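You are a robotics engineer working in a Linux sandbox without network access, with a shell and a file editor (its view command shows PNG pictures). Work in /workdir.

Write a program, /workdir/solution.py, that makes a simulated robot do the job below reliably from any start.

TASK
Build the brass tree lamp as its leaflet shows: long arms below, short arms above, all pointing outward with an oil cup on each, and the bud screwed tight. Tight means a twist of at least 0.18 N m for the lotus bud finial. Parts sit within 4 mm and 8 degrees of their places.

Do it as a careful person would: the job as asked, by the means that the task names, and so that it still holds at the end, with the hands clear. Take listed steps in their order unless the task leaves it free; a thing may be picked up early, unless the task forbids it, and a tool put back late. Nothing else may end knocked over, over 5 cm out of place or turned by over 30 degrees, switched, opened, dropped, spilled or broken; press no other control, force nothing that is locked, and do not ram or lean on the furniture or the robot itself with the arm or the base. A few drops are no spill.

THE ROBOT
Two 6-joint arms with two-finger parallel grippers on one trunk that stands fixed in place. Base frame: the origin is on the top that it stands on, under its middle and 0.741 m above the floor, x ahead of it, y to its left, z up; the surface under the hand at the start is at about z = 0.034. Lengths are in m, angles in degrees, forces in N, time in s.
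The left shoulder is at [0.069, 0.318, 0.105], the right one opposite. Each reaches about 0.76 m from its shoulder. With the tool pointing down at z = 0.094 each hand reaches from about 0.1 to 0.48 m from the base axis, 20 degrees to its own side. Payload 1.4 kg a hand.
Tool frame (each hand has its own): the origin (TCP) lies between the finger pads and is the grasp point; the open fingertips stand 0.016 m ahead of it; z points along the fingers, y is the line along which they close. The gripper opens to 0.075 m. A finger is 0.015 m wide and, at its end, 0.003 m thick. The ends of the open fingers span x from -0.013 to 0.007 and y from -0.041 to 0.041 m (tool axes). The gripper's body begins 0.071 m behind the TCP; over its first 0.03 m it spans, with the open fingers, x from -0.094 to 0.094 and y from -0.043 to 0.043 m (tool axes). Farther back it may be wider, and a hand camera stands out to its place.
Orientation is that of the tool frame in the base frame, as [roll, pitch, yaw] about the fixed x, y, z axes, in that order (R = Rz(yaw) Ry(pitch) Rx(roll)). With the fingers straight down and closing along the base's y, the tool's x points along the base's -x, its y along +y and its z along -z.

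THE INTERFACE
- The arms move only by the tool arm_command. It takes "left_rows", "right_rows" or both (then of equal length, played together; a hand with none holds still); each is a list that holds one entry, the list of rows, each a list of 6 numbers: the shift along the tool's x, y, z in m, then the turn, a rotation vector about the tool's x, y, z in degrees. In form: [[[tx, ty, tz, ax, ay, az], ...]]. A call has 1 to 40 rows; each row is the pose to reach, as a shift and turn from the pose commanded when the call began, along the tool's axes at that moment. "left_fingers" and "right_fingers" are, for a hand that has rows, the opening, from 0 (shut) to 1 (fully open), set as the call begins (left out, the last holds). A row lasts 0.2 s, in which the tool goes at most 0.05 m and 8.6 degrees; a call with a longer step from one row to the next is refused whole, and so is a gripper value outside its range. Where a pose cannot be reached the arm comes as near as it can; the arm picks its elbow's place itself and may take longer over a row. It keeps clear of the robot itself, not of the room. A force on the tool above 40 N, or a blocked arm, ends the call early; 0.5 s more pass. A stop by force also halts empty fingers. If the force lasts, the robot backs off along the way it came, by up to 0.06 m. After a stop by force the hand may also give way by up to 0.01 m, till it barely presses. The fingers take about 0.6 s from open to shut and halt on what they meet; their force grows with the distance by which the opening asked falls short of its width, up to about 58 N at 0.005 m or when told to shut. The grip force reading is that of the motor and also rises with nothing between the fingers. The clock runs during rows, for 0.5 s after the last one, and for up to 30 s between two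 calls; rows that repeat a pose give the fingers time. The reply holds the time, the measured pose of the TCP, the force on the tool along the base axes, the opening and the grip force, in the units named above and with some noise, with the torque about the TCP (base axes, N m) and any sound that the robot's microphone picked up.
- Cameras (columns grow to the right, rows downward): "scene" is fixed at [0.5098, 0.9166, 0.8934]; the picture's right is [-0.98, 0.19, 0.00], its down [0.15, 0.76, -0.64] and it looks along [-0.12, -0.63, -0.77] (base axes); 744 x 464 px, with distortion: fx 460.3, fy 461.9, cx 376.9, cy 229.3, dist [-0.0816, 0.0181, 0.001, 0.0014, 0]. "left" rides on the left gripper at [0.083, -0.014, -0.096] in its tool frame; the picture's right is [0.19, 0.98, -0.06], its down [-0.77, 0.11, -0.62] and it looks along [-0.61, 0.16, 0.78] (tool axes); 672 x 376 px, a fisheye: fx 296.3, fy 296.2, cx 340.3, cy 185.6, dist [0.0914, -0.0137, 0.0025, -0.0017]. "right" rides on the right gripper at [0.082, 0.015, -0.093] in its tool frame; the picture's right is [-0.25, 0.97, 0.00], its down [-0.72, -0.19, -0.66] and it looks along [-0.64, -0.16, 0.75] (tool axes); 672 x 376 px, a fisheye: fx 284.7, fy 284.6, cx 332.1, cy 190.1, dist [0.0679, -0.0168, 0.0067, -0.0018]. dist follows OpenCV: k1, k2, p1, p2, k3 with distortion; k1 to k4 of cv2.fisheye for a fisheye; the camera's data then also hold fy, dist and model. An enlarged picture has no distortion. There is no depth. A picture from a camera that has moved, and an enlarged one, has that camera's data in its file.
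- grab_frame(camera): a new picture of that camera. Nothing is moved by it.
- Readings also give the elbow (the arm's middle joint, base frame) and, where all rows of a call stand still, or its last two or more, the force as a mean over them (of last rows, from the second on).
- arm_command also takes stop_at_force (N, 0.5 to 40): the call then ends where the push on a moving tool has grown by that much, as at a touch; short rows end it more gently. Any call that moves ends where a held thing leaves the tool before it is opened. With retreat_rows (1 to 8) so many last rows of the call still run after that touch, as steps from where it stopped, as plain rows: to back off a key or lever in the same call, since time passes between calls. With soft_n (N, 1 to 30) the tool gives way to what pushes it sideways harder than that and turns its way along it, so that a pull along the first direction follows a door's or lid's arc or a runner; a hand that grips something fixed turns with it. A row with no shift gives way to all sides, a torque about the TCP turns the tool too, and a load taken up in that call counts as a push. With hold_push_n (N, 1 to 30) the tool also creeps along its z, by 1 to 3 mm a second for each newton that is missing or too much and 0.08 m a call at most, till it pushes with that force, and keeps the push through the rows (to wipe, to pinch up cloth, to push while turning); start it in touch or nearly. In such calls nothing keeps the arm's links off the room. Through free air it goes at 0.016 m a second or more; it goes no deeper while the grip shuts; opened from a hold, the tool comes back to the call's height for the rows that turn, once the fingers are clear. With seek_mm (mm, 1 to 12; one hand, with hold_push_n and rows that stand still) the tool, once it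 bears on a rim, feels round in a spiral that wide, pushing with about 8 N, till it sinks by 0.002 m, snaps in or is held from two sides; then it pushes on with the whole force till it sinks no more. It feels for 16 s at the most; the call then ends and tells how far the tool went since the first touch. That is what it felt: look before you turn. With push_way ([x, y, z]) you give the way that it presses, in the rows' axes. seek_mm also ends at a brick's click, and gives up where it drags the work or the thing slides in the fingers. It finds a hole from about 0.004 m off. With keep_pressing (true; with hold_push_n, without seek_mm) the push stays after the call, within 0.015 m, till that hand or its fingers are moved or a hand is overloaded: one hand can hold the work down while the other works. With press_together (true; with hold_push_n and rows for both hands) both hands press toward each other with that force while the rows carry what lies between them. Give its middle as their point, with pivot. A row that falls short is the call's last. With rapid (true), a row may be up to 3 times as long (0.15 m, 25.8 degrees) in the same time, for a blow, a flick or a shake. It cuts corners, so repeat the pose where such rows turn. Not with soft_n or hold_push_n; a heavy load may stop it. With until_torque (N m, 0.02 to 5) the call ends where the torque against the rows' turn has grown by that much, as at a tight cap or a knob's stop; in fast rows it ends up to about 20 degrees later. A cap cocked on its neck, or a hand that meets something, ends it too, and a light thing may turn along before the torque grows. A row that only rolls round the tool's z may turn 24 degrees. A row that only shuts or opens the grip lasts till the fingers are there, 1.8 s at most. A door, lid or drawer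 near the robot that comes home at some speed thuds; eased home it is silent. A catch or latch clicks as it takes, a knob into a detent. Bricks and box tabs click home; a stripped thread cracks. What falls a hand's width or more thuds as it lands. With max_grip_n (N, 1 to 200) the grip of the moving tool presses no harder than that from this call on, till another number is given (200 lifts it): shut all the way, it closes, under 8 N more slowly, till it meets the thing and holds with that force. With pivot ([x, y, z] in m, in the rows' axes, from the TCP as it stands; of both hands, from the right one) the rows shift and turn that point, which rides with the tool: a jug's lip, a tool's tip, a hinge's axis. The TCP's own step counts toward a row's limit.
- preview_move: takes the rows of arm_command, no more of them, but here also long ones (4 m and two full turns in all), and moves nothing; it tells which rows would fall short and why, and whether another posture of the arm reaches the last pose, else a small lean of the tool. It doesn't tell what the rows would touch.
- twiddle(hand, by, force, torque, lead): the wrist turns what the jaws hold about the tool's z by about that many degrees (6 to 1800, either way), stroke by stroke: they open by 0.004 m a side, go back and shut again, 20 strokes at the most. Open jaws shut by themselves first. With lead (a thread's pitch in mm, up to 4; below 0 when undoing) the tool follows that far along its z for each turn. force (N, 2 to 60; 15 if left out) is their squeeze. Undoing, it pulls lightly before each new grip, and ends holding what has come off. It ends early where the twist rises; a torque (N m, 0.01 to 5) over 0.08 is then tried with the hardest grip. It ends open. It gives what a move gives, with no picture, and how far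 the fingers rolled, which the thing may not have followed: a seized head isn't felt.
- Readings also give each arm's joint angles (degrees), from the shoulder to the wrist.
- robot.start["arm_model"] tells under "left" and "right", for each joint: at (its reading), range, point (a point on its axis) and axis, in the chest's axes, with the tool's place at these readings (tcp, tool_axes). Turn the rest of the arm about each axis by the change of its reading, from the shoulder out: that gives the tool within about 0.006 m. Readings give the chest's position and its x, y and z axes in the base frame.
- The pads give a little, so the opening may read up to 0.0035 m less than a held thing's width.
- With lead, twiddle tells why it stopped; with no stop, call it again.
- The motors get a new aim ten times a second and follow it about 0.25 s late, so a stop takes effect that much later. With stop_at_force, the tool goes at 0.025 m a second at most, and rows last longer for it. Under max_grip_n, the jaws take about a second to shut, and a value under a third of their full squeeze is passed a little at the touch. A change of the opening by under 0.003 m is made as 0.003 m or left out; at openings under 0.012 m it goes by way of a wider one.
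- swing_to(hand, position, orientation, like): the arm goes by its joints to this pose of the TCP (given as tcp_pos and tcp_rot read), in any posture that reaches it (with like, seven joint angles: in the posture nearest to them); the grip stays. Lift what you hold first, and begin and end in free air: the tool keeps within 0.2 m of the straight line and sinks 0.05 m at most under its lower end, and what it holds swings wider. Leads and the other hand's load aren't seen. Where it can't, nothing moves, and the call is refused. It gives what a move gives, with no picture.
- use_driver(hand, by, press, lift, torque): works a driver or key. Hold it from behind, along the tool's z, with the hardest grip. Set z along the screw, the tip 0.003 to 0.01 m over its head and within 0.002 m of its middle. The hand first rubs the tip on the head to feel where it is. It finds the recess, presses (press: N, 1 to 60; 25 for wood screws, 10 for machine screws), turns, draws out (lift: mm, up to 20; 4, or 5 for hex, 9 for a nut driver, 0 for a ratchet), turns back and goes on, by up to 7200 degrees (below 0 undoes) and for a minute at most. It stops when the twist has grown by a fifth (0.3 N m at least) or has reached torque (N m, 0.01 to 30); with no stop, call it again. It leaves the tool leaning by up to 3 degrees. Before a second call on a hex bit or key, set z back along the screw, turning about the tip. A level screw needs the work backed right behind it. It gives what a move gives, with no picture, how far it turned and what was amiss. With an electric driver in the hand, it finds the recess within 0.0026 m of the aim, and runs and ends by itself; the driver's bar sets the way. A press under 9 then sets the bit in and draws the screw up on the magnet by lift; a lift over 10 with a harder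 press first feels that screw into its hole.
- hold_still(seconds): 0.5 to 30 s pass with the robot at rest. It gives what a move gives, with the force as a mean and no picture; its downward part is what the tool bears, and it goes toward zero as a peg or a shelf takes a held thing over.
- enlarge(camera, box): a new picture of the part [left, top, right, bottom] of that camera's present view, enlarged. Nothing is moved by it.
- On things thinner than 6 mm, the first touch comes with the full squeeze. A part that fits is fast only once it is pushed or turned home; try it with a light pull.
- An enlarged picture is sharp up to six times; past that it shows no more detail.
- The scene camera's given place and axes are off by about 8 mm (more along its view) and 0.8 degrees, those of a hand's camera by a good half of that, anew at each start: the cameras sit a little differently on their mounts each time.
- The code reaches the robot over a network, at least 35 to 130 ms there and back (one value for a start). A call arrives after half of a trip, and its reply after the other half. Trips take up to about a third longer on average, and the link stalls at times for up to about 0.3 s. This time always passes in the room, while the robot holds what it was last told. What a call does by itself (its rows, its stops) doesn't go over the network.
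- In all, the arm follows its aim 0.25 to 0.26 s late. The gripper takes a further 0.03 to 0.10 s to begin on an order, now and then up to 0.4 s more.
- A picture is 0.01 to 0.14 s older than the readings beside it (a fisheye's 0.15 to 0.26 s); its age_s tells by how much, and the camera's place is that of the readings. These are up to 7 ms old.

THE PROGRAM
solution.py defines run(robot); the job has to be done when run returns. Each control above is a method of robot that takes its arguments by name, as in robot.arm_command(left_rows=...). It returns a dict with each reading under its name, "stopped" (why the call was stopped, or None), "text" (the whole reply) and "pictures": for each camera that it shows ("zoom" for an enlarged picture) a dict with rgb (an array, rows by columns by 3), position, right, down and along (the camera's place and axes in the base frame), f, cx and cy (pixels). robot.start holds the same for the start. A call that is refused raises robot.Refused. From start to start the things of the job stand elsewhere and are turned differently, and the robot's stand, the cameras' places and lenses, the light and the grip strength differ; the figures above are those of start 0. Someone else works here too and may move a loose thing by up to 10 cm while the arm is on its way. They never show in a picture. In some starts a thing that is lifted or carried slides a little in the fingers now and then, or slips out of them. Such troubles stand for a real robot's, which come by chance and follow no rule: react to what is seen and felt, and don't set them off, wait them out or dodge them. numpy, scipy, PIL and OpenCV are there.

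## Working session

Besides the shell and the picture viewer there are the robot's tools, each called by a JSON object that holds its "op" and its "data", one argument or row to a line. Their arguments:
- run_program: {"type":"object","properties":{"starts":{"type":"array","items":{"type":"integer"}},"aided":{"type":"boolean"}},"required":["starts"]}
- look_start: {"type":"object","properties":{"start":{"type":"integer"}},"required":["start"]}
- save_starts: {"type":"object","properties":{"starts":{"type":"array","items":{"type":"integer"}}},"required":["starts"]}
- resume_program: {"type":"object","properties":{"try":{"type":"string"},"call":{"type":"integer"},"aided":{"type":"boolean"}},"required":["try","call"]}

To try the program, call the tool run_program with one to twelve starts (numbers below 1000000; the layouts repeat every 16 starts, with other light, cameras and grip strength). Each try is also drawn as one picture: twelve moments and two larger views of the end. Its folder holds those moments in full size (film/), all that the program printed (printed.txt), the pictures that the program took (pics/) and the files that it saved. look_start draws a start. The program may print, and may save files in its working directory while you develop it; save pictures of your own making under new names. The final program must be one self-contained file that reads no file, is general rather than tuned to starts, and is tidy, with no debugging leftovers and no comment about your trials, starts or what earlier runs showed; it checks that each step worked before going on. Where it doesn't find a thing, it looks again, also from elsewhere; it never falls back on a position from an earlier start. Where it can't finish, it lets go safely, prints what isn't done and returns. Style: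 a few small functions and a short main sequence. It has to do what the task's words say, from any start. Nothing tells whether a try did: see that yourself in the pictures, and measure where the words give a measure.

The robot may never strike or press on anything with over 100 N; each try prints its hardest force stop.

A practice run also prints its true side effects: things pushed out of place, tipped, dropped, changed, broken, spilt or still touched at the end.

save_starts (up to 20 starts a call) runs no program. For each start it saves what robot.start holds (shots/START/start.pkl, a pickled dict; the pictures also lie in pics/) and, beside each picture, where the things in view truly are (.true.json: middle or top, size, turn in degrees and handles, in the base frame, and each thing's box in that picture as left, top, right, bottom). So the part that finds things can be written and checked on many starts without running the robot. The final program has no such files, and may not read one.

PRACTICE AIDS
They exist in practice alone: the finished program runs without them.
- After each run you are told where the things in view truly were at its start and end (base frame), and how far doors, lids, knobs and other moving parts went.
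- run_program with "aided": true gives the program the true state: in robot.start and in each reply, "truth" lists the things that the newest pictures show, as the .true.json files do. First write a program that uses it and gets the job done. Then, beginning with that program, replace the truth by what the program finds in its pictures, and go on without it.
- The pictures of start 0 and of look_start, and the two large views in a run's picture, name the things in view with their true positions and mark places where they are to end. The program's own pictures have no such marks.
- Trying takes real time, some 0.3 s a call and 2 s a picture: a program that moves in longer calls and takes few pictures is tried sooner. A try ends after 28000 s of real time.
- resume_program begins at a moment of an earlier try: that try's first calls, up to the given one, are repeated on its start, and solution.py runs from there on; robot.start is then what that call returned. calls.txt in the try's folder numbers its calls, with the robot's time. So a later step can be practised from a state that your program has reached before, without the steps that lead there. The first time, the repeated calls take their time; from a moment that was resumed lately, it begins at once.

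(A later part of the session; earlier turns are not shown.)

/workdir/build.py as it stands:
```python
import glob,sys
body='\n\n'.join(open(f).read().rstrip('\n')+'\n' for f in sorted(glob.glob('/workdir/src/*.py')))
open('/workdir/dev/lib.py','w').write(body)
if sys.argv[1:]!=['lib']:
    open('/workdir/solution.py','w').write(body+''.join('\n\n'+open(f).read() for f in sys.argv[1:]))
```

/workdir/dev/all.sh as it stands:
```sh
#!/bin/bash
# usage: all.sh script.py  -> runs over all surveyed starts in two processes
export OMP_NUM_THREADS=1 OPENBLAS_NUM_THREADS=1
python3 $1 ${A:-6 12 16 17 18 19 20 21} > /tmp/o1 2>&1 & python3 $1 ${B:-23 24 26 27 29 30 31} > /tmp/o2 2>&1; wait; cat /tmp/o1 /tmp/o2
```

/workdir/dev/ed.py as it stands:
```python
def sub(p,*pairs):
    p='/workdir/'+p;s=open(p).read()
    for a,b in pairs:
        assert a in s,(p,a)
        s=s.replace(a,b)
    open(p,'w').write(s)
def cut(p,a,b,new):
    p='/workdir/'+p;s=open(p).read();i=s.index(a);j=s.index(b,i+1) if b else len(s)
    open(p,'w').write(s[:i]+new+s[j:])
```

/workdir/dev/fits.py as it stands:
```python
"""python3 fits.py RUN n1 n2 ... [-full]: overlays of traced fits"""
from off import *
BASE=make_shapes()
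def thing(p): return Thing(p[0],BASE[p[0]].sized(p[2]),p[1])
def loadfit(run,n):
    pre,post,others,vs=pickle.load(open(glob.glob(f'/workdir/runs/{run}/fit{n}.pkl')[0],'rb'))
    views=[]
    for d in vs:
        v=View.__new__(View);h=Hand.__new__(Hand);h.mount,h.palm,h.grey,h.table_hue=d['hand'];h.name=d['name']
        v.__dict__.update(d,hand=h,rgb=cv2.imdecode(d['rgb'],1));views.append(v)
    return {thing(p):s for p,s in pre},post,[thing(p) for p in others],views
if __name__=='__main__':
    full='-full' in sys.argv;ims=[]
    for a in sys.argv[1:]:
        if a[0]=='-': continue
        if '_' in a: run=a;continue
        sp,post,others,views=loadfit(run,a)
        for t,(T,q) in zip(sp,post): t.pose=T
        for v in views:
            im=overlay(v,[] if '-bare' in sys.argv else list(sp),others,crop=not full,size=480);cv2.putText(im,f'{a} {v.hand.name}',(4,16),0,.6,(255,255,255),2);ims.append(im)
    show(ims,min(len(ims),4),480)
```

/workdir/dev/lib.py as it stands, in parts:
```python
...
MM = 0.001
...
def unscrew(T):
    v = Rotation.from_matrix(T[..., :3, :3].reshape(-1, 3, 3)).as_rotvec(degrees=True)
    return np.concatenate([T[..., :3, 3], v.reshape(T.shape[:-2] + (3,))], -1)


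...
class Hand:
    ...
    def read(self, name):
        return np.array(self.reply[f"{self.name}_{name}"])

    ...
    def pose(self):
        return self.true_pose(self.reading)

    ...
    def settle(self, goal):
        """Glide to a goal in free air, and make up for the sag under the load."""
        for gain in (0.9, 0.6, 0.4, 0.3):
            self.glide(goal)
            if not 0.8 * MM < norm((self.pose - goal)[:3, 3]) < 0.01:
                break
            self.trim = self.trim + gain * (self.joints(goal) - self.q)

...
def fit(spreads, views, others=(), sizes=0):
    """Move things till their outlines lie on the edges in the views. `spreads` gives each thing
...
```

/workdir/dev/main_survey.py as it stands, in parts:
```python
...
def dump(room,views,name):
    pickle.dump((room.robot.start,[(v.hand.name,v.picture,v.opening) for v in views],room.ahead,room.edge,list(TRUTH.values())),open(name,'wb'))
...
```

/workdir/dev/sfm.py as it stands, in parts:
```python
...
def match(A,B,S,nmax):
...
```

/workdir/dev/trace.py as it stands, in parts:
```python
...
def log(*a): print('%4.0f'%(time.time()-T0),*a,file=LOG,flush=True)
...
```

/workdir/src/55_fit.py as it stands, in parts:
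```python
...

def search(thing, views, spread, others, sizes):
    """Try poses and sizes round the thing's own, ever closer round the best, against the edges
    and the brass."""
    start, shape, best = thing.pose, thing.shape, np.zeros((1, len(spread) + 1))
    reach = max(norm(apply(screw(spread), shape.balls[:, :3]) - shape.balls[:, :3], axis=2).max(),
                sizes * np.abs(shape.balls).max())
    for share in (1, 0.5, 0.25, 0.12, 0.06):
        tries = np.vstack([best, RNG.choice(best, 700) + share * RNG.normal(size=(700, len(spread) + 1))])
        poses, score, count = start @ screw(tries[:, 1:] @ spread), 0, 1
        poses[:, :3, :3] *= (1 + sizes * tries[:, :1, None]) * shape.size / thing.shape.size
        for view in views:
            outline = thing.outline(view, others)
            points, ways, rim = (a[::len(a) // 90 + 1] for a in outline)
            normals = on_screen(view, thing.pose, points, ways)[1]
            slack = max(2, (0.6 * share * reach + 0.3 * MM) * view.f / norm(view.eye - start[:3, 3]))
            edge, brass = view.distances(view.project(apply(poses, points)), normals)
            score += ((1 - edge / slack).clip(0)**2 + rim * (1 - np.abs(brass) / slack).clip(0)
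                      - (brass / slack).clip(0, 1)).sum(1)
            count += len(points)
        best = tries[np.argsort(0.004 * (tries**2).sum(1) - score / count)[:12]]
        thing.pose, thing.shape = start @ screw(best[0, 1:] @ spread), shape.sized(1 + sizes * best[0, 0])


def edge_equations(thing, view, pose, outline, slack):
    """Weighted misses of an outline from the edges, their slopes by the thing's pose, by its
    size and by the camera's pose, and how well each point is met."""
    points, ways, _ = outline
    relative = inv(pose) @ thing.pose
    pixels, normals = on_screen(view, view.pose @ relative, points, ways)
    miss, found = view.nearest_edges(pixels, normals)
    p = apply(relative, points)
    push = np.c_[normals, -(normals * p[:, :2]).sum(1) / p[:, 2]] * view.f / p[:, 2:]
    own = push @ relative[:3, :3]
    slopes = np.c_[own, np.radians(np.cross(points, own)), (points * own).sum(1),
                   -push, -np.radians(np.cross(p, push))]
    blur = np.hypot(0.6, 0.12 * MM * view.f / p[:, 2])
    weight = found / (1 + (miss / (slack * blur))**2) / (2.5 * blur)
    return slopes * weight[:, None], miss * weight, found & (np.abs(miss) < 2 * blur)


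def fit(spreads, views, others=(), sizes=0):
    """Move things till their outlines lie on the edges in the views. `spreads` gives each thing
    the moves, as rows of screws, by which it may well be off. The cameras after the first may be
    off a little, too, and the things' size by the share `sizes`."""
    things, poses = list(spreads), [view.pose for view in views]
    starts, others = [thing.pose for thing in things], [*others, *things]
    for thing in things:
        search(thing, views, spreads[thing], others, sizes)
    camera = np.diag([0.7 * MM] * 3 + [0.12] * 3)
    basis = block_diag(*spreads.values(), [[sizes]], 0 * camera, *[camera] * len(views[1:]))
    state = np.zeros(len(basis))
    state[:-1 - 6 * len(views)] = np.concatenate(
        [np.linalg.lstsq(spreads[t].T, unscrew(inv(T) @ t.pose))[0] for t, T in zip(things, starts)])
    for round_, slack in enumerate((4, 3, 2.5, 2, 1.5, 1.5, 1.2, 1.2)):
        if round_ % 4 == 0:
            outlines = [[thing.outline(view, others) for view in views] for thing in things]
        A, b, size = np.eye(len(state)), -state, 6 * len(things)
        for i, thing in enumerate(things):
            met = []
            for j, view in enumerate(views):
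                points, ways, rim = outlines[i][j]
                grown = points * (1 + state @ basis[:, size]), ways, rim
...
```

View /workdir/view/m.png

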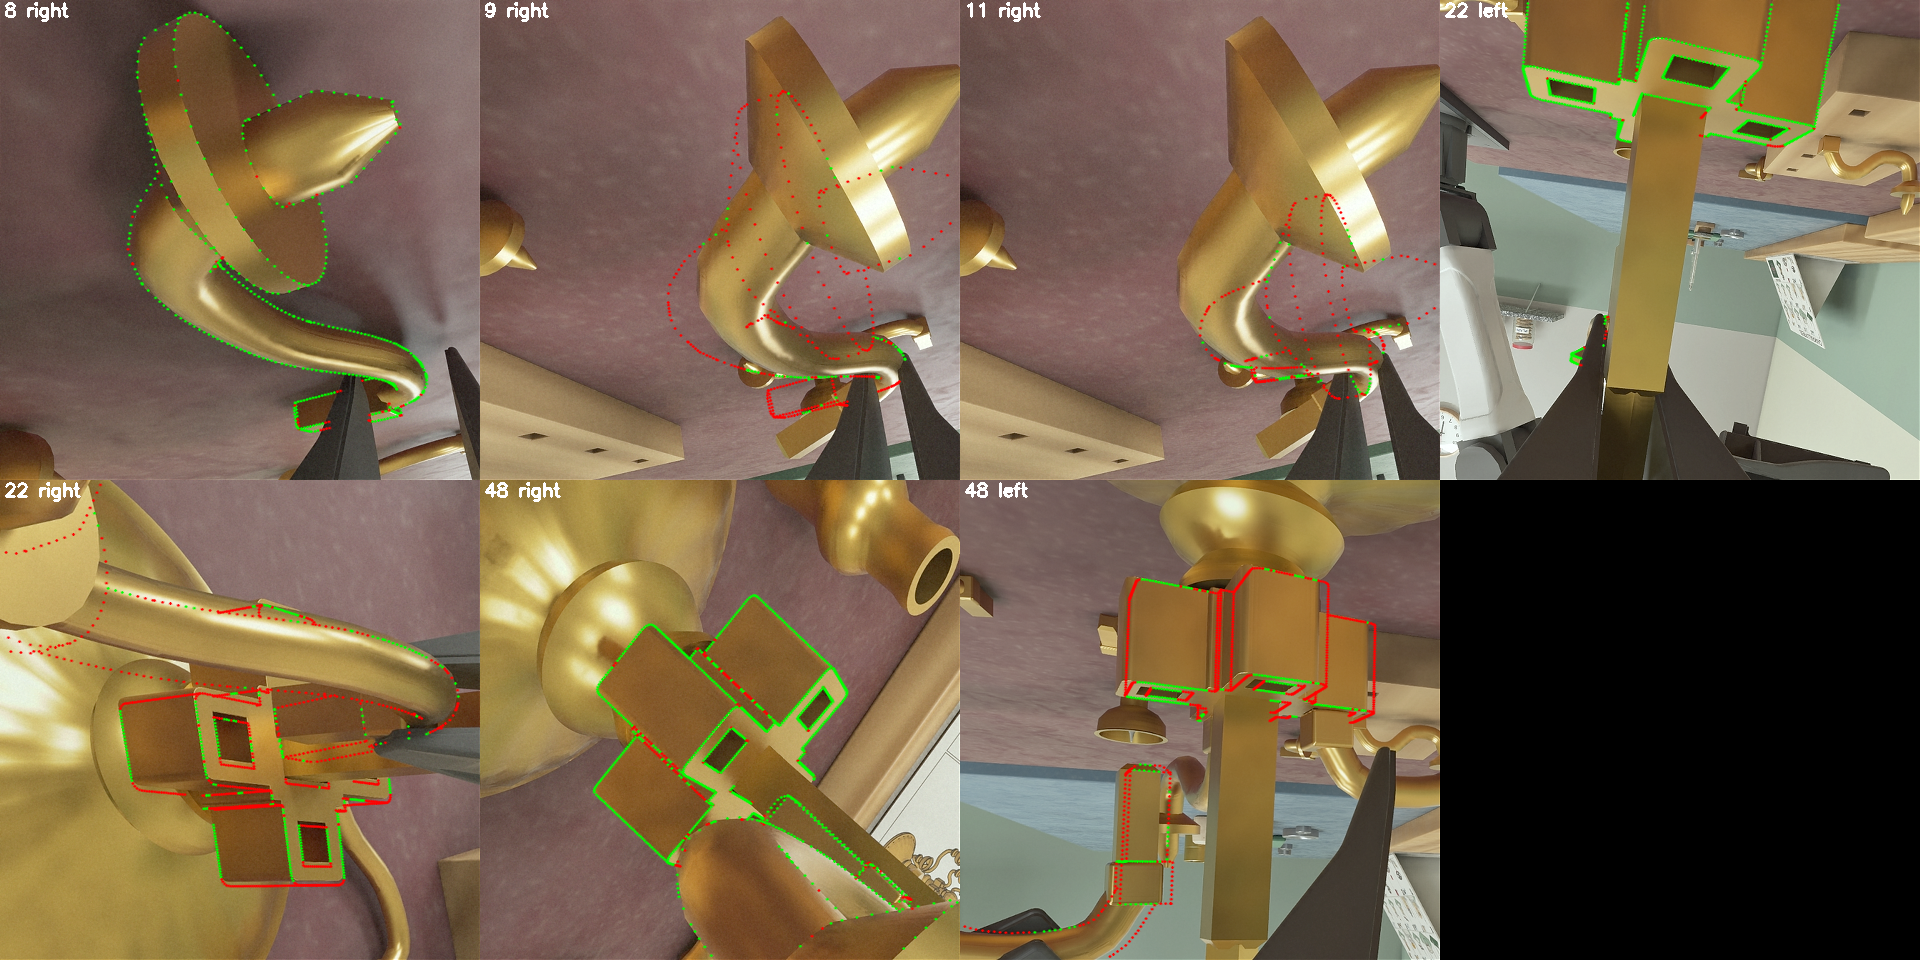

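```bash
cd /workdir; grep -v '^ *[0-9]* *\(glide\|fingers\)' runs/029_start18/log.txt | cut -c1-250 | sed -n 1,200p | grep -v 'shelve\|no hand reaches' | head -75
```

```text
  39 pick left short arm
  46   fit1 short arm q0.81 [-0.4 -1.5 -0.8] [-0.3  0.6  0.1]
  49   fit2 short arm q0.83 [0.5 1.2 0. ] [-0.1  0.3  0.2]
  54   fit3 short arm q0.80 [-0.7  0.4  0.3] [0.6 0.7 1. ]
  54 put_down left
  65   fit4 short arm q0.84 [ 0.5  0.1 -0.8] [0.6 3.3 0.2]
  66 drag long arm
  73   fit5 long arm q0.88 [-1.5 -0.1 -2.3] [0.6 0.4 0.3]
  79 look_about
 106 drag long arm
 108 drag long arm
 109 drag long arm
 115   fit6 long arm q0.83 [ 0.7  0.7 -1.4] [-0.2 -0.5 -0.2]
 124 look_about
 152 drag long arm
 153 drag long arm
 159   fit7 long arm q0.81 [ 0.5  1.3 -1.8] [ 0.7  0.2 -0.1]
 166 look_about
 196 drag long arm
 198 drag long arm
 204   fit8 long arm q0.80 [ 0.1  0.6 -1.2] [-0.3 -0.6 -0.5]
 213 look_about
 240 drag long arm
 242 drag long arm
 248   fit9 long arm q0.66 [-1.   2.  -1.5] [-0.4  0.1  0. ]
 258 look_about
 285 drag long arm
 290   fit10 long arm q0.81 [-0.4  1.5 -1.6] [-0.5 -0.3 -0.3]
 298 look_about
 325 pick left large cross
 329   fit11 large cross q0.91 [ 0.6  1.4 -0.2] [-1.   0.4 -0.1]
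 331   fit12 large cross q0.87 [ 0.8 -1.3  0.4] [-0.2 -0.2 -0.3]
 337   fit13 large cross q0.85 [0.9 1.  0.1] [-0.1  0.  -1.1]
 337 insert left large cross
 349   fit14 large cross q0.80 [0.3 0.  0. ] [ 0.3 -0.  -0. ] foot q0.89 [ 1.7 -0.7 -0.1] [-0.  -0.1  0.3]
 378   fit15 large cross q0.63 [-1.7  1.9  1. ] [ 0.2 -0.1  0.7]
 383   fit16 large cross q0.92 [ 1.2 -0.4 -0.8] [-0.   0.3 -0.1]
 389 pick left long arm
 397   fit17 long arm q0.82 [ 0.1 -0.2 -0.6] [-0.  -0.1 -0. ]
 400   fit18 long arm q0.82 [ 0.4  0.8 -0.1] [-0.1 -0.   0.2]
 404   fit19 long arm q0.80 [ 0.9 -2.5  0.4] [ 0.1 -0.1  3.9]
 404 insert left long arm
 415   fit20 long arm q0.86 [ 0.2 -0.3  0.6] [-0.4  0.2 -0.6] large cross q0.86 [ 0.3  0.4 -0.5] [-0.2 -0.1  0. ]
 426   fit21 long arm q0.61 [1.  0.4 0.8] [ 0.7 -0.1  0.4] large cross q0.53 [-0.1 -0.5 -0.7] [-0.7 -0.3  0.5]
 431   fit22 long arm q0.80 [-0.2 -0.2 -1. ] [0.9 2.6 0. ] large cross q0.88 [-0.4  0.8  1.3] [ 1.2  1.6 -0.2]
 436 pick left long arm
 444   fit23 long arm q0.86 [ 0.1  0.9 -0.4] [ 0.5 -0.   0.2]
 447   fit24 long arm q0.89 [ 1.  -0.8 -0.1] [ 0.4 -0.1 -0.2]
 451   fit25 long arm q0.16 [-2.5  0.4 -2.9] [ 1.   6.6 -3.5]
 452   fit26 long arm q0.29 [7.  0.6 1.3] [-2.5  9.9  5. ]
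 452   fit27 long arm q0.28 [18.4 -3.6  0.3] [-11.1  10.    0.1]
 452 SETBACK the long arm is not where it should be
 454 insert left long arm
 472   fit28 long arm q0.25 [-1.6 -2.4 -0.4] [ 1.2  2.2 -2.3] large cross q0.88 [ 0.3 -0.9  0.4] [ 0.2  0.2 -0.2]
 472   fit29 long arm q0.37 [0.5 6.  0.3] [ 4.1  7.9 10.6] large cross q0.88 [ 0.2 -0.9  0.4] [ 0.3  0.2 -0.2]
 473   fit30 long arm q0.54 [-0.1 -4.1  1.1] [-11.4  14.3  10.9] large cross q0.88 [ 0.2 -0.9  0.4] [ 0.3  0.2 -0.2]
 477 hand_over long arm left
 485 put_down left
 485 SETBACK the long arm cannot be laid down as it is held
 488 hand_over long arm left
 494 hand_over long arm left
 498 put_down left
 498 SETBACK the long arm cannot be laid down as it is held
 501 hand_over long arm left
 509 hand_over long arm left
 519 put_down left
 519 SETBACK the long arm cannot be laid down as it is held
 523 hand_over long arm left
 537 hand_over long arm left
 551 put_down left
 551 SETBACK the long arm cannot be laid down as it is held
 551 put_down left
 551 SETBACK the long arm cannot be laid down as it is held
```

```bash
cd /workdir; grep -n -B12 -A14 -m1 'SETBACK the cup slipped' runs/029_start12/log.txt | cut -c1-300;  grep -n -B5 -m3 'SETBACK the cup has moved' runs/029_start12/log.txt | cut -c1-200; awk '$1>=320 && $1<=424' runs/029_start12/log.txt | cut -c1-130
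```

```text
517-1459     glide slide_on [-0.8  0.5  0.2] [ 0.  -0.1 -0. ] z184.4 F [-0.2  1.   1.5] T [ 0.   -0.01 -0.02]
518-1462     glide slide_on [-0.3  1.3  2.2] [ 0.2 -0.5  0.1] z179.7 F [-2.  -1.1  5.6] T [-0.02  0.05  0.02]
519-1468   fit149 short arm q0.69 [-1.  -1.4  0.5] [ 0.3 -0.4  0.2] small cross q0.69 [-1.4  0.1  0.3] [ 0.1 -0.2  0.1]
520-1472     fingers right 14.8 -> 14.8 0.1 F [-0.5  0.2  0.5]
521-1474     glide let_go [-0.4 -0.3 -0.8] [-0.1  0.1  0. ] z247.4 F [ 0.3  0.3 -0.4] T [0.05 0.05 0.04]
522-1477   fit150 short arm q0.84 [ 0.1 -0.6 -0.3] [-0.2  0.1 -0.1] small cross q0.69 [ 0.3 -0.2 -0.3] [ 0.   0.1 -0.1]
523-1486 pick right cup
524-1493     fingers right 53.0 -> 52.8 0.0 F [-0.2  0.   0.1]
525-1497   fit151 cup q0.97 [1.3 1.  1.1] [0.7 0.1 0.5]
526-1499     glide pick [-0.7  0.5 -0.4] [-0.1  0.1 -0. ] z23.7 F [1.2 0.4 0.2] T [ 0.02  0.   -0.01]
527-1500   fit152 cup q0.94 [ 0.7  0.2 -0.2] [ 0.4 -0.5  0.5]
528-1501     fingers right 0.0 -> 38.0 54.0 F [-0.8 -0.1  0.7]
529:1503 SETBACK the cup slipped from the fingers
530-1503     TEXT ['stopped in row 5 (right hand): the held thing left the tool; the commanded pose is now the measured one'] [-21.6, -16.1, 48.0, 35.4, 46.1, -60.2] [-1.0, -42.2, 0.5, 61.9, 1.1, -0.1]
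531-1503 look_about
532-1544 pick right cup
533-1551     fingers right 53.0 -> 53.0 0.1 F [-0.7  0.2 -1.7]
534-1556   fit153 cup q0.96 [-0.2  3.4  0.1] [1.  0.9 0.5]
535-1564     glide pick [-0.1  0.1 -0. ] [0.  0.1 0. ] z23.7 F [-0.2  0.  -0.6] T [0.   0.01 0.01]
536-1565   fit154 cup q0.96 [ 0.8 -0.7  0. ] [ 0.  -0.   0.1]
537-1568     fingers right 0.0 -> 38.0 53.6 F [-0.7 -0.1 -0.5]
538-1571     glide pick [-0.1 -0.8  0.1] [ 0.   0.2 -0.1] z93.9 F [-1.9  0.1 -1.2] T [-0.02 -0.02 -0.01]
539-1572   fit155 cup q0.95 [-0.4  0.4  0.2] [-0.5 -0.6 -0.4]
540-1572 insert right cup
541-1582   fit156 cup q0.70 [ 1.   0.2 -0.4] [ 0.4 -1.1  0.2] short arm q0.89 [-3.8  1.9  0.7] [1.  0.7 2.9]
542-1584     glide line_up [ 0.4 -0.9 -0.5] [-0.2  0.1 -0.3] z241.1 F [-0.1 -0.1 -1.4] T [ 0.01 -0.04  0.01]
543-1586   fit157 cup q0.61 [-0.7 -0.1  0.2] [-0.4  1.1  0.4] short arm q0.83 [-0.  -1.1  0.5] [0.4 0.2 0.2]
553-1616 pick left cup
554-1621     fingers left 53.0 -> 53.6 0.2 F [-1.3 -0.2 -0.5]
555-1624   fit160 cup q0.96 [-1.8  1.1 -2.3] [ 1.6 -0.2  0.2]
556-1626     glide pick [-1.3  2.6 -5.6] [ 0.5  0.1 -0.1] z15.9 F [ 0.4 -2.   0. ] T [0.03 0.   0.02]
557-1627   fit161 cup q0.68 [ 1.5 -1.7  1.4] [1.2 0.5 0.1]
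558:1627 SETBACK the cup has moved
--
561-1636 pick left cup
562-1639     fingers left 53.0 -> 53.6 0.0 F [ 0.8 -1.8  0.8]
563-1642   fit162 cup q0.95 [-0.7  0.7  1.4] [-1.4 -0.6  0.8]
564-1644     glide pick [-1.6  2.6 -6.4] [ 0.5  0.2 -0.2] z17.3 F [-0.3 -1.8  0.1] T [-0.01 -0.01 -0.01]
565-1645   fit163 cup q0.90 [ 1.8  1.3 -0.6] [-0.  -0.1  0.4]
566:1645 SETBACK the cup has moved
--
569-1654 pick left cup
570-1658     fingers left 53.0 -> 53.6 0.0 F [-0.5 -1.3  0.2]
571-1660   fit164 cup q0.95 [-0.5 -0.  -0.5] [ 0.1  0.2 -0.4]
572-1663     glide pick [-1.9  2.3 -5.8] [ 0.5  0.3 -0. ] z16.8 F [0.2 0.4 0.4] T [0.05 0.04 0.01]
573-1663   fit165 cup q0.94 [-0.8 -0.7  0.1] [-0.1 -0.  -0.2]
574:1663 SETBACK the cup has moved
 320   fit30 long arm q0.70 [ 0.4 -0.6 -0.7] [-1.6  0.1 -0.1] large cross q0.58 [ 0.  -0.5 -0.4] [-0.2 -0.2  0. ]
 323     glide settle [-0.6  1.1 -1.3] [0.2 0.2 0.2] z124.0 F [ 0.5 -0.5 -0.8] T [-0.01  0.01 -0.03]
 325     glide settle [-0.2  0.3 -1.4] [0.  0.1 0.1] z123.9 F [ 0.  -0.9 -0.6] T [-0.02 -0.03  0.01]
 327     glide settle [-0.6  0.2 -0.7] [ 0.2  0.  -0.1] z124.6 F [ 0.  -0.2 -0.6] T [-0.02  0.03 -0.04]
 329     glide settle [-0.2  0.3 -0.5] [ 0.1 -0.1 -0.2] z124.8 F [ 1.3 -1.8  0. ] T [-0.01 -0.01  0.01]
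 331     glide slide_on [ 0.2 -0.2  0.8] [-0.2 -0.1 -0.2] z120.1 F [-0.2  0.5 -0.2] T [-0.01  0.02  0.01]
 332     glide slide_on [-0.8 -0.4  1.8] [-0.2 -0.2 -0.3] z114.3 F [ 0.4 -0.8  0.5] T [-0.01  0.    0.03]
 333     glide slide_on [-0.3 -0.3  2.1] [-0.2 -0.1 -0.3] z107.8 F [-0.1 -1.6 -1.1] T [ 0.02  0.   -0.01]
 334     glide slide_on [-1.3 -1.2  3.8] [-0.4  0.  -0.5] z102.8 F [-0.2  2.6  3.8] T [-0.05  0.    0.03]
 338   fit31 long arm q0.48 [-0.2  0.2 -1.1] [ 0.7  0.  -0.1] large cross q0.51 [1.4 1.7 0.3] [ 0.5 -1.1 -0.8]
 339   fit32 long arm q0.49 [-0.7 -1.2  0.6] [-0.2  0.4 -0.5] large cross q0.57 [-1.7 -1.2 -0.4] [-0.  -1.2 -0.4]
 339   fit33 long arm q0.39 [-1.2 -3.8  1.6] [-0.7 -0.4 -1.5] large cross q0.48 [2.6 1.5 0.1] [ 0.4 -1.6 -0.9]
 339 SETBACK the long arm is not on its seat
 344     glide insert [-0.4  0.6 -1.7] [0.  0.1 0. ] z140.7 F [ 0.6 -0.2 -1.5] T [-0.02  0.    0.  ]
 347 insert left long arm
 353   fit34 long arm q0.71 [ 0.1 -1.9  0.5] [-0.4 -0.7 -0.2] large cross q0.56 [ 0.3 -1.2  0.4] [-0.1  0.9  0.6]
 356     glide settle [-1.4  1.2 -1.2] [0.4 0.2 0. ] z125.5 F [ 1.3 -0.9  0. ] T [ 0.02  0.04 -0.01]
 358     glide settle [-0.3  0.6 -1.5] [0.1 0.2 0. ] z125.2 F [ 0.5 -0.2 -0.9] T [0. 0. 0.]
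 360     glide settle [ 0.5 -0.3  0.5] [-0.1  0.1  0.1] z127.2 F [ 0.   0.2 -1. ] T [-0.05 -0.01  0.03]
 362     glide slide_on [ 1.3 -2.2  2.5] [-0.8 -0.5 -0.1] z123.1 F [ 0.3 -0.7  0.3] T [-0.01 -0.01  0.03]
 363     glide slide_on [ 2.6 -5.4  7.8] [-2.1 -1.1 -0.5] z121.7 F [-0.3 -0.4  3.8] T [-0.06  0.03  0.02]
 366     glide slide_on [ 3.  -5.7  8.4] [-1.8 -1.1 -0.4] z121.8 F [-1.8  2.1  1.3] T [-0.1   0.    0.03]
 369     glide slide_on [ 3.1 -5.9  8.4] [-2.3 -1.  -0.6] z121.3 F [-1.4  0.7  2.7] T [-0.08  0.01  0.01]
 372     glide slide_on [ 2.8 -7.1  9. ] [-2.4 -1.3 -0.7] z121.4 F [-1.4  1.3  2.7] T [-0.09 -0.01  0.01]
 375     glide slide_on [ 2.8 -7.   9.4] [-2.6 -1.2 -0.8] z121.3 F [-0.7  0.3  4.7] T [-0.08  0.03  0.04]
 378     glide slide_on [ 3.1 -7.4  9.7] [-2.5 -0.9 -0.8] z121.0 F [0.1 0.3 3.4] T [-0.1   0.01  0.03]
 381     glide slide_on [ 3.9 -7.4 10.1] [-2.7 -1.4 -0.7] z121.0 F [-0.3 -0.3  3.9] T [-0.06 -0.01 -0.02]
 384     glide slide_on [ 2.3 -7.4 10.3] [-3.  -0.8 -0.8] z120.7 F [-0.9  0.4  4.3] T [-0.11  0.02 -0.01]
 387     glide slide_on [ 4.1 -9.6 11.1] [-3.3 -1.6 -1.3] z121.0 F [-0.4 -0.6  4. ] T [-0.14  0.    0.01]
 390     glide slide_on [ 4.3 -7.3 11.2] [-3.  -1.2 -0.7] z120.6 F [-0.6  0.8  4.4] T [-0.1   0.05 -0.01]
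 390 SETBACK the long arm does not slide on
 393     glide insert [ 0.7 -1.1  1. ] [-0.1 -0.2 -0.1] z144.7 F [ 0.8 -0.9 -0.5] T [-0.01  0.01 -0.02]
 396 insert left long arm
 402   fit35 long arm q0.67 [ 0.5 -0.2 -0.4] [-0.1  1.5  0.6] large cross q0.58 [-0.3 -0.4 -0.6] [-0.1 -0.8  0.5]
 404     glide settle [1.1 0.2 0.7] [-0.   0.   0.1] z127.2 F [ 1.  -0.8 -0.2] T [ 0.03  0.02 -0.01]
 406     glide settle [-0.2 -0.1 -1. ] [ 0.1 -0.   0. ] z125.5 F [ 0.3 -0.1 -1.2] T [0.   0.02 0.01]
 408     glide settle [-1.2 -0.2 -0.5] [-0.1  0.  -0.1] z126.0 F [ 1.6 -1.2 -0.4] T [0.03 0.01 0.  ]
 409     glide settle [ 0.4 -0.1  0.8] [-0.1 -0.   0. ] z127.3 F [ 0.2  0.8 -0.3] T [ 0.03 -0.03 -0.02]
 412     glide slide_on [-0.4 -1.3  0.7] [-0.3  0.  -0.3] z121.3 F [-0.9  1.1 -1.7] T [-0.05 -0.02 -0.01]
 413     glide slide_on [-0.6 -0.9  1.7] [-0.4 -0.1 -0.3] z115.5 F [ 1.2 -1.6 -0.2] T [-0.05 -0.01  0.  ]
 414     glide slide_on [-0.4 -1.1  2.9] [-0.4 -0.1 -0.2] z109.9 F [ 0.   0.  -0.3] T [-0.01  0.05  0.01]
 415     glide slide_on [-0.9 -1.1  2.4] [-0.4 -0.1 -0.3] z102.6 F [ 0.  -0.2  0.6] T [ 0.01  0.04 -0.04]
 418   fit36 long arm q0.54 [-0.4  1.1 -0.4] [ 0.7 -0.2 -0.5] large cross q0.56 [-2.  -0.  -0.5] [-0.1 -0.2 -1.6]
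 420     fingers left 14.7 -> 14.6 0.0 F [-1.2  1.5  0.1]
 422     glide let_go [-0.4 -0.3 -1.4] [ 0.1  0.1 -0. ] z167.7 F [ 1.4 -0.5 -0.4] T [-0.04 -0.03 -0.01]
 424   fit37 long arm q0.53 [0.3 0.5 1.1] [-1.8  0.  -1. ] large cross q0.60 [ 0.1 -0.7  0.2] [-1.2  0.7  0.2]
```

```bash
cd /workdir/dev; python3 - <<'E'
from ed import *
sub('dev/fits.py',("        for t,(T,q) in zip(sp,post): t.pose=T\n","""        if '-refit' in sys.argv:
            pre=[t.pose for t in sp];fit(sp,views,others)
            print(a,*[f'{t.kind} q{t.quality:.2f} {(t.pose-p)[:3,3]*1e3} {unscrew(t.pose@inv(p))[3:]}' for t,p in zip(sp,pre)],*[unscrew(inv(v.pose)@v.fitted)*[1e3,1e3,1e3,1,1,1] for v in views[1:]])
        else:
            for t,(T,q) in zip(sp,post): t.pose=T
"""))
E
python3 fits.py 029_start12 30 31 34 029_start20 48 -full -refit
```

```text
30 long arm q0.74 [ 0.82 -0.23 -1.04] [-1.25  1.54  0.43] large cross q0.67 [-0.02 -0.39  0.81] [ 0.22 -0.1   0.09] [ 0.47  0.01 -1.61  0.05 -0.   -0.03]
31 long arm q0.49 [-0.25  0.26 -1.19] [ 0.76  0.02 -0.12] large cross q0.50 [1.5  1.38 0.22] [ 0.43 -1.12 -0.52] [ 0.07 -0.21 -0.57 -0.07 -0.08  0.08]
34 long arm q0.74 [ 0.08 -2.01  0.45] [-0.4  -0.68 -0.21] large cross q0.56 [ 0.33 -1.24  0.37] [-0.15  0.85  0.66] [-0.68  0.01 -0.74  0.05 -0.07 -0.14]
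48 long arm q0.85 [ 0.62 -0.73  0.2 ] [ 1.39 -0.36 -0.44] large cross q0.86 [ 3.11 -1.63  0.37] [-0.01 -0.1   0.01] [ 1.27  0.11  1.84 -0.04  0.07  0.18]
```

View /workdir/view/m.png

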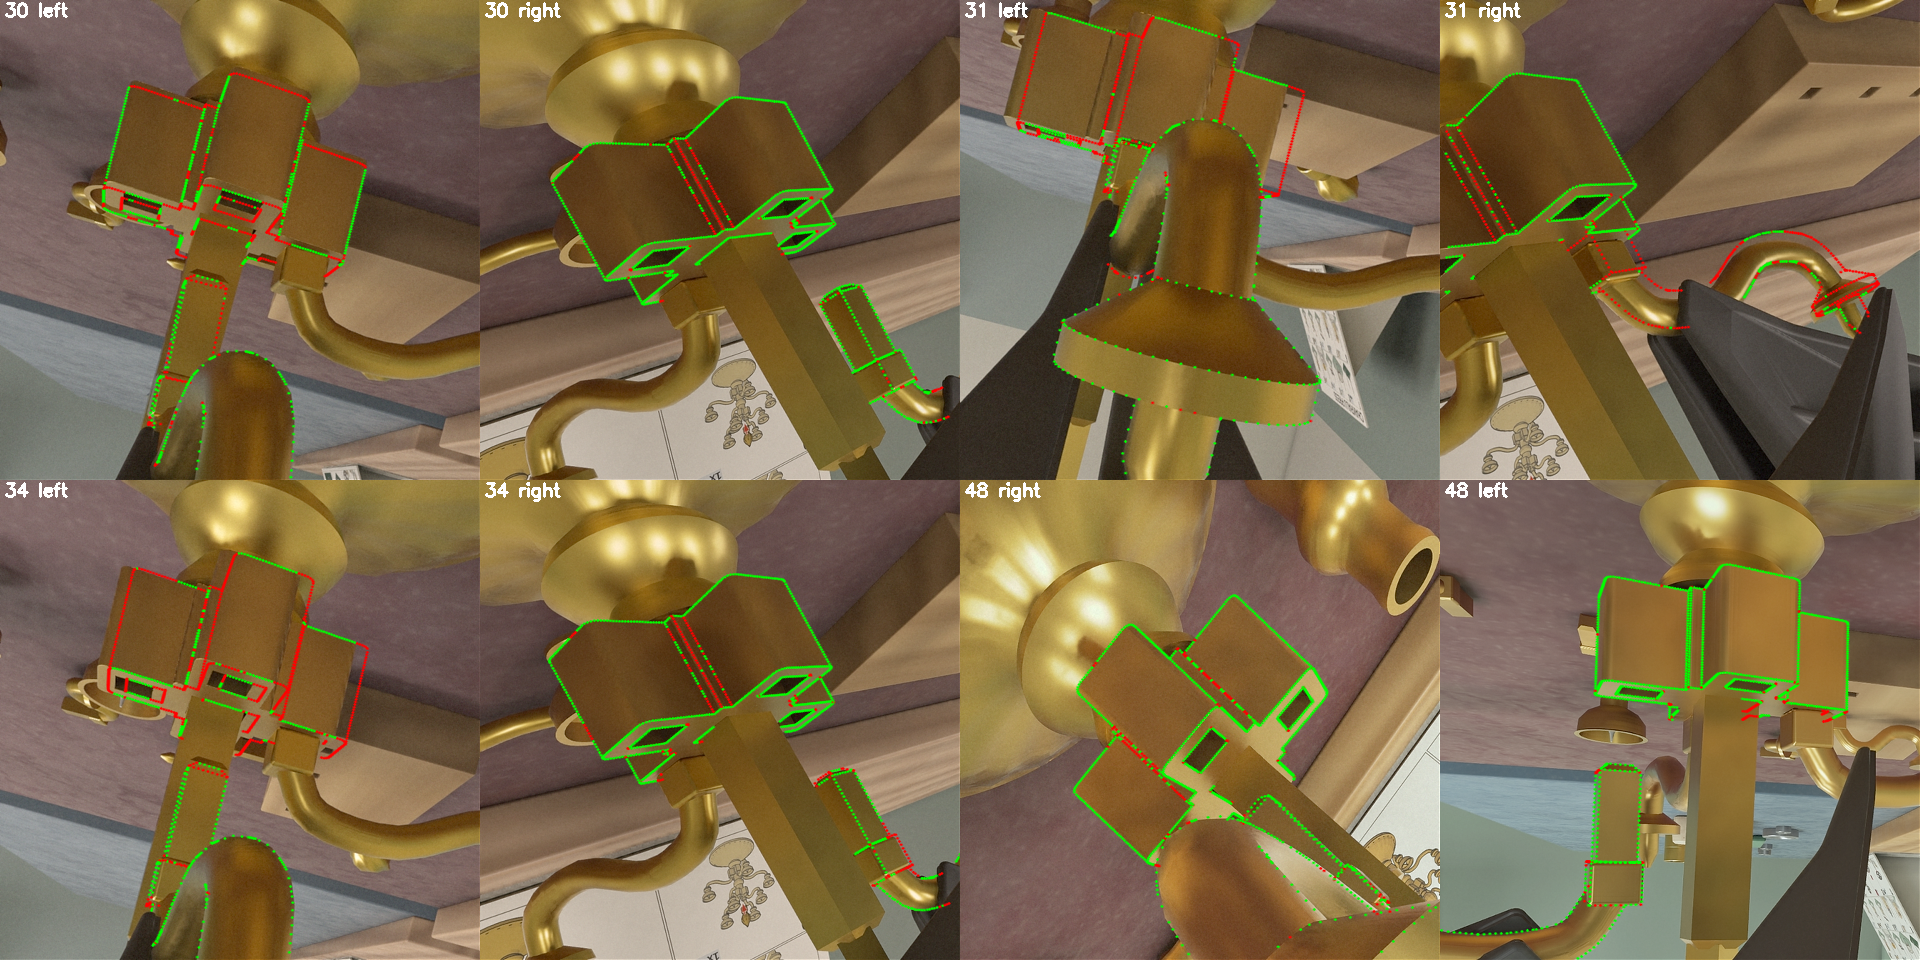

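```bash
cd /workdir
cd dev; cat > groups.py <<'E'
from fits import *
import re
def groups(pat):
    """first fit of each sight call: run, number, best logged worst-quality, context"""
    out=[]
    for d in sorted(glob.glob(f'/workdir/runs/{pat}/log.txt')):
        run=d.split('/')[-2];prev=None;ctx='';last=''
        for l in open(d):
            w=l.split()
            m=re.match(r'fit(\d+)$',w[1])
            if m:
                q=min(map(float,re.findall(r' q(\d\.\d\d)',l)))
                if prev is not None and prev<=0.505 and out[-1][4]<3 and ctx!='look_about': out[-1][2]=max(out[-1][2],q);out[-1][4]+=1
                else: out.append([run,int(m[1]),q,ctx+'/'+last,1,l.split(m[0])[1].split(' q')[0].strip()])
                prev=q;last='fit'
            else:
                prev=None
                if w[1]=='glide': last=w[2] if last!='shut' or w[2]!='pick' else 'lifted'
                elif w[1]=='fingers': last='shut' if w[3]=='0.0' else 'open'
                elif w[1] not in('SETBACK','TEXT'): ctx=w[1]
    return [g for g in out if not g[3].startswith('look_about')]
if __name__=='__main__':
    G=groups(sys.argv[1]);from collections import defaultdict
    D=defaultdict(list)
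    for g in G: D[g[3]].append(g[2])
    for k,v in D.items(): print(k,len(v),np.percentile(v,[0,10,30,50,90]))
    for g in G:
        if g[3]=='pick/lifted' and 'arm' in g[5]:
            sp,post,o,v=loadfit(g[0],g[1]+g[4]-1);t=next(iter(sp));grip=inv(t.pose)@v[0].tool
            print(g[0],g[1],g[5],g[2],'spot',(grip@[0,0,.011,1])[:3]*1e3/t.shape.size,'y',grip[:3,1],'z',grip[:3,2],'rot(tool)',unscrew(inv(v[0].tool)@post[0][0]@grip)[3:])
E
python3 groups.py '029_*'
```

```text
pick/open 53 [0.55 0.82 0.89 0.94 0.97]
pick/pick 52 [0.   0.79 0.86 0.89 0.94]
pick/lifted 31 [0.24 0.54 0.81 0.85 0.93]
put_down/let_go 4 [0.84 0.86 0.9  0.94 0.97]
insert/fit 31 [0.12 0.45 0.64 0.75 0.83]
insert/line_up 7 [0.42 0.46 0.59 0.81 0.84]
insert/slide_on 29 [0.49 0.52 0.59 0.65 0.79]
insert/let_go 26 [0.46 0.54 0.59 0.65 0.87]
hand_over/open 17 [0.38 0.55 0.63 0.71 0.85]
hand_over/hand_over 17 [0.52 0.59 0.66 0.79 0.86]
insert/insert 3 [0.56 0.56 0.57 0.58 0.81]
screw_down/open 5 [0.66 0.67 0.69 0.72 0.73]
drag/shut 9 [0.66 0.77 0.81 0.83 0.88]
inspect/fit 1 [0.88 0.88 0.88 0.88 0.88]
029_start12 3 short arm 0.85 spot [10.69  1.67 15.27] y [-0.37 -0.    0.93] z [-0.58 -0.78 -0.23] rot(tool) [-10.28  -4.44   2.28]
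029_start12 19 long arm 0.81 spot [14.34 -0.37 16.26] y [ 0.16  0.01 -0.99] z [ 0.02 -1.   -0.  ] rot(tool) [-1.07  0.35  7.1 ]
029_start12 25 long arm 0.58 spot [14.96  0.19 17.53] y [ 0.16  0.   -0.99] z [ 0.01 -1.    0.  ] rot(tool) [-6.25 -6.28  4.08]
029_start12 40 long arm 0.52 spot [ 7.58  5.29 16.55] y [ 0.6  -0.01 -0.8 ] z [ 0.44 -0.83  0.34] rot(tool) [-21.19  10.49   5.4 ]
029_start12 52 long arm 0.83 spot [62.47 -0.89  9.05] y [-0. -0.  1.] z [-0.35 -0.94 -0.  ] rot(tool) [ 0.41 -0.03 -0.22]
029_start12 107 short arm 0.82 spot [17.63  1.23 16.99] y [-0.15  0.01 -0.99] z [ 0.47 -0.88 -0.08] rot(tool) [  2.17 -14.11   1.86]
029_start12 117 short arm 0.83 spot [ 5.96  1.01 13.18] y [-0.76  0.    0.64] z [-0.12 -0.98 -0.14] rot(tool) [-0.01 -0.38 -0.58]
029_start12 127 short arm 0.54 spot [26.8   2.43 11.43] y [ 0.65 -0.01  0.76] z [-0.5  -0.76  0.42] rot(tool) [ -0.31 -17.61   1.18]
029_start12 142 short arm 0.76 spot [17.54 -0.42 14.11] y [-0.14  0.01 -0.99] z [-0.03 -1.   -0.01] rot(tool) [ 2.63  3.9  16.1 ]
029_start18 3 short arm 0.8 spot [ 6.56  0.93 12.62] y [-0.76 -0.01  0.65] z [ 0.   -1.   -0.01] rot(tool) [-0.63 -0.61 -1.05]
029_start18 19 long arm 0.8 spot [39.77  1.6  14.6 ] y [-0.45  0.   -0.89] z [ 0.54 -0.8  -0.27] rot(tool) [-2.27 -0.42 -3.1 ]
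029_start18 25 long arm 0.29 spot [13.12  2.07 18.17] y [-0.16 -0.01  0.99] z [-0.65 -0.75 -0.11] rot(tool) [ 8.86 10.23 -6.33]
029_start20 9 long arm 0.24 spot [13.53  1.73 16.37] y [-0.16 -0.01  0.99] z [-0.65 -0.76 -0.11] rot(tool) [ 2.11 15.06  5.81]
029_start20 38 long arm 0.81 spot [40.08  0.89 15.74] y [-0.44 -0.   -0.9 ] z [ 0.66 -0.68 -0.32] rot(tool) [-2.38 -0.76 -1.89]
029_start20 45 long arm 0.89 spot [ -1.14   1.73 -13.03] y [-1.    0.01 -0.  ] z [-0.01 -0.99  0.17] rot(tool) [0.65 0.05 0.49]
```

```bash
cd /workdir/dev; cat > t_sight.py <<'E'
from groups import *
import inspect as I
SRC=open('/workdir/src/55_fit.py').read()
def variant(*pairs):
    s=SRC[SRC.index('def search'):]
    for a,b in pairs:
        assert a in s,a
        s=s.replace(a,b)
    g=dict(vars(lib));exec(s,g);return g['fit']
cam=lambda a,b:('[0.7 * MM] * 3 + [0.12] * 3',f'[{a} * MM] * 3 + [{b}] * 3')
V={'0':variant(),'1':variant(cam(2,.3)),'2':variant(cam(2,.3),('(4, 3, 2.5, 2, 1.5, 1.5, 1.2, 1.2)','(12, 10, 8, 6, 4, 3, 2.5, 2, 1.5, 1.5, 1.2, 1.2)')),
'3':variant(cam(4,.5),('(4, 3, 2.5, 2, 1.5, 1.5, 1.2, 1.2)','(12, 10, 8, 6, 4, 3, 2.5, 2, 1.5, 1.5, 1.2, 1.2)'))}
G=[g for g in groups('029_*') if g[3].startswith(('insert','hand_over'))]
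for name in sys.argv[1:]:
    R=[];t0=time.process_time()
    for g in G:
        sp,post,o,vs=loadfit(g[0],g[1]);pre=[t.pose for t in sp];r=[]
        for w in (1,2.5):
            V[name]({t:w*s for t,s in sp.items()},vs,o);r.append(min(t.quality for t in sp))
            for t,p in zip(sp,pre): t.pose=p
        R.append(r)
    R=np.array(R);pickle.dump(R,open(f'/tmp/R{name}.pkl','wb'))
    print(name,'%.0fs'%(time.process_time()-t0),R.mean(0).round(3).tolist(),R.max(1).mean().round(3),{k:R[[g[3]==k for g in G]].max(1).mean().round(3).item() for k in dict.fromkeys(g[3] for g in G)})
E
A="0 2" B="1 3" timeout 570 ./all.sh t_sight.py
```

```text
0 117s [0.668, 0.691] 0.708 {'insert/fit': 0.72, 'insert/line_up': 0.659, 'insert/slide_on': 0.681, 'insert/let_go': 0.701, 'hand_over/open': 0.713, 'hand_over/hand_over': 0.761, 'insert/insert': 0.706}
2 128s [0.743, 0.755] 0.771 {'insert/fit': 0.766, 'insert/line_up': 0.767, 'insert/slide_on': 0.744, 'insert/let_go': 0.763, 'hand_over/open': 0.787, 'hand_over/hand_over': 0.828, 'insert/insert': 0.734}
1 118s [0.673, 0.697] 0.712 {'insert/fit': 0.72, 'insert/line_up': 0.661, 'insert/slide_on': 0.686, 'insert/let_go': 0.705, 'hand_over/open': 0.715, 'hand_over/hand_over': 0.768, 'insert/insert': 0.713}
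3 127s [0.743, 0.757] 0.771 {'insert/fit': 0.768, 'insert/line_up': 0.766, 'insert/slide_on': 0.744, 'insert/let_go': 0.764, 'hand_over/open': 0.783, 'hand_over/hand_over': 0.831, 'insert/insert': 0.735}
```

```bash
cd /workdir/dev; python3 - <<'E'
from ed import *
cut('dev/t_sight.py',"V={","G=[","""S0='(4, 3, 2.5, 2, 1.5, 1.5, 1.2, 1.2)'
V={'4':variant(cam(2,.3),(S0,'np.geomspace(25,1.1,12)')),'5':variant(cam(2,.3),(S0,'np.geomspace(30,1.1,20)')),
'6':variant(cam(2,.3),(S0,'np.geomspace(30,1.1,20)'),('/ (2.5 * blur)','/ (max(2.5, slack / 2) * blur)')),
'7':variant(cam(2,.3),(S0,'np.geomspace(80,1.1,20)'))}
""")
sub('dev/t_sight.py',("('insert','hand_over')","('insert','hand_over','pick/lifted')"))
E
A="4 6" B="5 7" timeout 575 ./all.sh t_sight.py
```

```text
4 134s [0.758, 0.777] 0.787 {'pick/lifted': 0.828, 'insert/fit': 0.755, 'insert/line_up': 0.766, 'insert/slide_on': 0.776, 'insert/let_go': 0.772, 'hand_over/open': 0.774, 'hand_over/hand_over': 0.832, 'insert/insert': 0.82}
6 166s [0.769, 0.784] 0.796 {'pick/lifted': 0.826, 'insert/fit': 0.764, 'insert/line_up': 0.762, 'insert/slide_on': 0.778, 'insert/let_go': 0.798, 'hand_over/open': 0.797, 'hand_over/hand_over': 0.83, 'insert/insert': 0.824}
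5 155s [0.768, 0.784] 0.793 {'pick/lifted': 0.828, 'insert/fit': 0.758, 'insert/line_up': 0.766, 'insert/slide_on': 0.778, 'insert/let_go': 0.796, 'hand_over/open': 0.785, 'hand_over/hand_over': 0.828, 'insert/insert': 0.826}
7 165s [0.772, 0.782] 0.793 {'pick/lifted': 0.834, 'insert/fit': 0.761, 'insert/line_up': 0.759, 'insert/slide_on': 0.766, 'insert/let_go': 0.788, 'hand_over/open': 0.8, 'hand_over/hand_over': 0.829, 'insert/insert': 0.827}
```

```bash
cd /workdir/dev; python3 - <<'E'
from ed import *
sub('src/55_fit.py',('''    weight = found / (1 + (miss / (slack * blur))**2) / (2.5 * blur)
''','''    slack = blur + slack * view.f / p[:, 2]
    weight = found / (1 + (miss / slack)**2) / np.maximum(2.5 * blur, slack / 2)
'''),('[0.7 * MM] * 3 + [0.12] * 3','[2 * MM] * 3 + [0.3] * 3'),('enumerate((4, 3, 2.5, 2, 1.5, 1.5, 1.2, 1.2))','enumerate(4 * MM * np.linspace(1, 0.15, 16)**3)'))
cut('dev/t_sight.py',"S0=","G=[","V={'8':variant()}\n")
E
cd ..; python3 build.py lib; cd dev; python3 t_sight.py 8; python3 - <<'E'
from groups import *
G=[g for g in groups('029_*') if g[3].startswith(('insert','hand_over','pick/lifted'))]
R=np.hstack([pickle.load(open(f'/tmp/R{n}.pkl','rb')) for n in '8567'])
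for i in np.argsort(R[:,:2].max(1))[:16]: print(G[i],R[i])
E
```

```text
8 282s [0.765, 0.783] 0.793 {'pick/lifted': 0.826, 'insert/fit': 0.754, 'insert/line_up': 0.765, 'insert/slide_on': 0.789, 'insert/let_go': 0.795, 'hand_over/open': 0.779, 'hand_over/hand_over': 0.83, 'insert/insert': 0.827}
['029_start20', 27, 0.12, 'insert/fit', 3, 'long arm'] [0.08 0.11 0.12 0.1  0.12 0.09 0.07 0.09]
['029_start12', 131, 0.38, 'hand_over/open', 3, 'short arm'] [0.13 0.17 0.12 0.23 0.14 0.27 0.13 0.27]
['029_start20', 9, 0.24, 'pick/lifted', 3, 'long arm'] [0.24 0.26 0.23 0.23 0.23 0.29 0.21 0.24]
['029_start18', 25, 0.29, 'pick/lifted', 3, 'long arm'] [0.18 0.28 0.25 0.32 0.19 0.42 0.16 0.41]
['029_start20', 15, 0.42, 'insert/line_up', 3, 'long arm'] [0.32 0.26 0.33 0.31 0.29 0.3  0.28 0.26]
['029_start12', 196, 0.41, 'insert/fit', 3, 'bud'] [0.41 0.38 0.41 0.41 0.41 0.41 0.38 0.38]
['029_start20', 12, 0.43, 'insert/fit', 3, 'long arm'] [0.3  0.43 0.31 0.44 0.35 0.44 0.31 0.44]
['029_start12', 78, 0.55, 'insert/let_go', 3, 'cup'] [0.47 0.38 0.37 0.36 0.31 0.45 0.3  0.45]
['029_start18', 28, 0.54, 'insert/fit', 3, 'long arm'] [0.26 0.54 0.3  0.61 0.24 0.85 0.28 0.85]
['029_start12', 95, 0.5, 'insert/slide_on', 3, 'spacer'] [0.56 0.59 0.56 0.55 0.56 0.57 0.56 0.54]
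['029_start12', 75, 0.63, 'insert/slide_on', 3, 'cup'] [0.43 0.62 0.52 0.66 0.61 0.54 0.55 0.54]
['029_start12', 98, 0.59, 'insert/let_go', 1, 'spacer'] [0.62 0.6  0.62 0.6  0.62 0.64 0.63 0.63]
['029_start12', 200, 0.56, 'insert/let_go', 1, 'bud'] [0.6  0.63 0.6  0.63 0.62 0.6  0.63 0.66]
['029_start12', 199, 0.61, 'insert/slide_on', 1, 'bud'] [0.63 0.6  0.61 0.61 0.59 0.64 0.62 0.64]
['029_start12', 93, 0.64, 'pick/lifted', 1, 'spacer'] [0.64 0.63 0.63 0.62 0.63 0.63 0.63 0.63]
['029_start12', 94, 0.66, 'insert/fit', 1, 'spacer'] [0.65 0.65 0.65 0.63 0.64 0.65 0.65 0.65]
```

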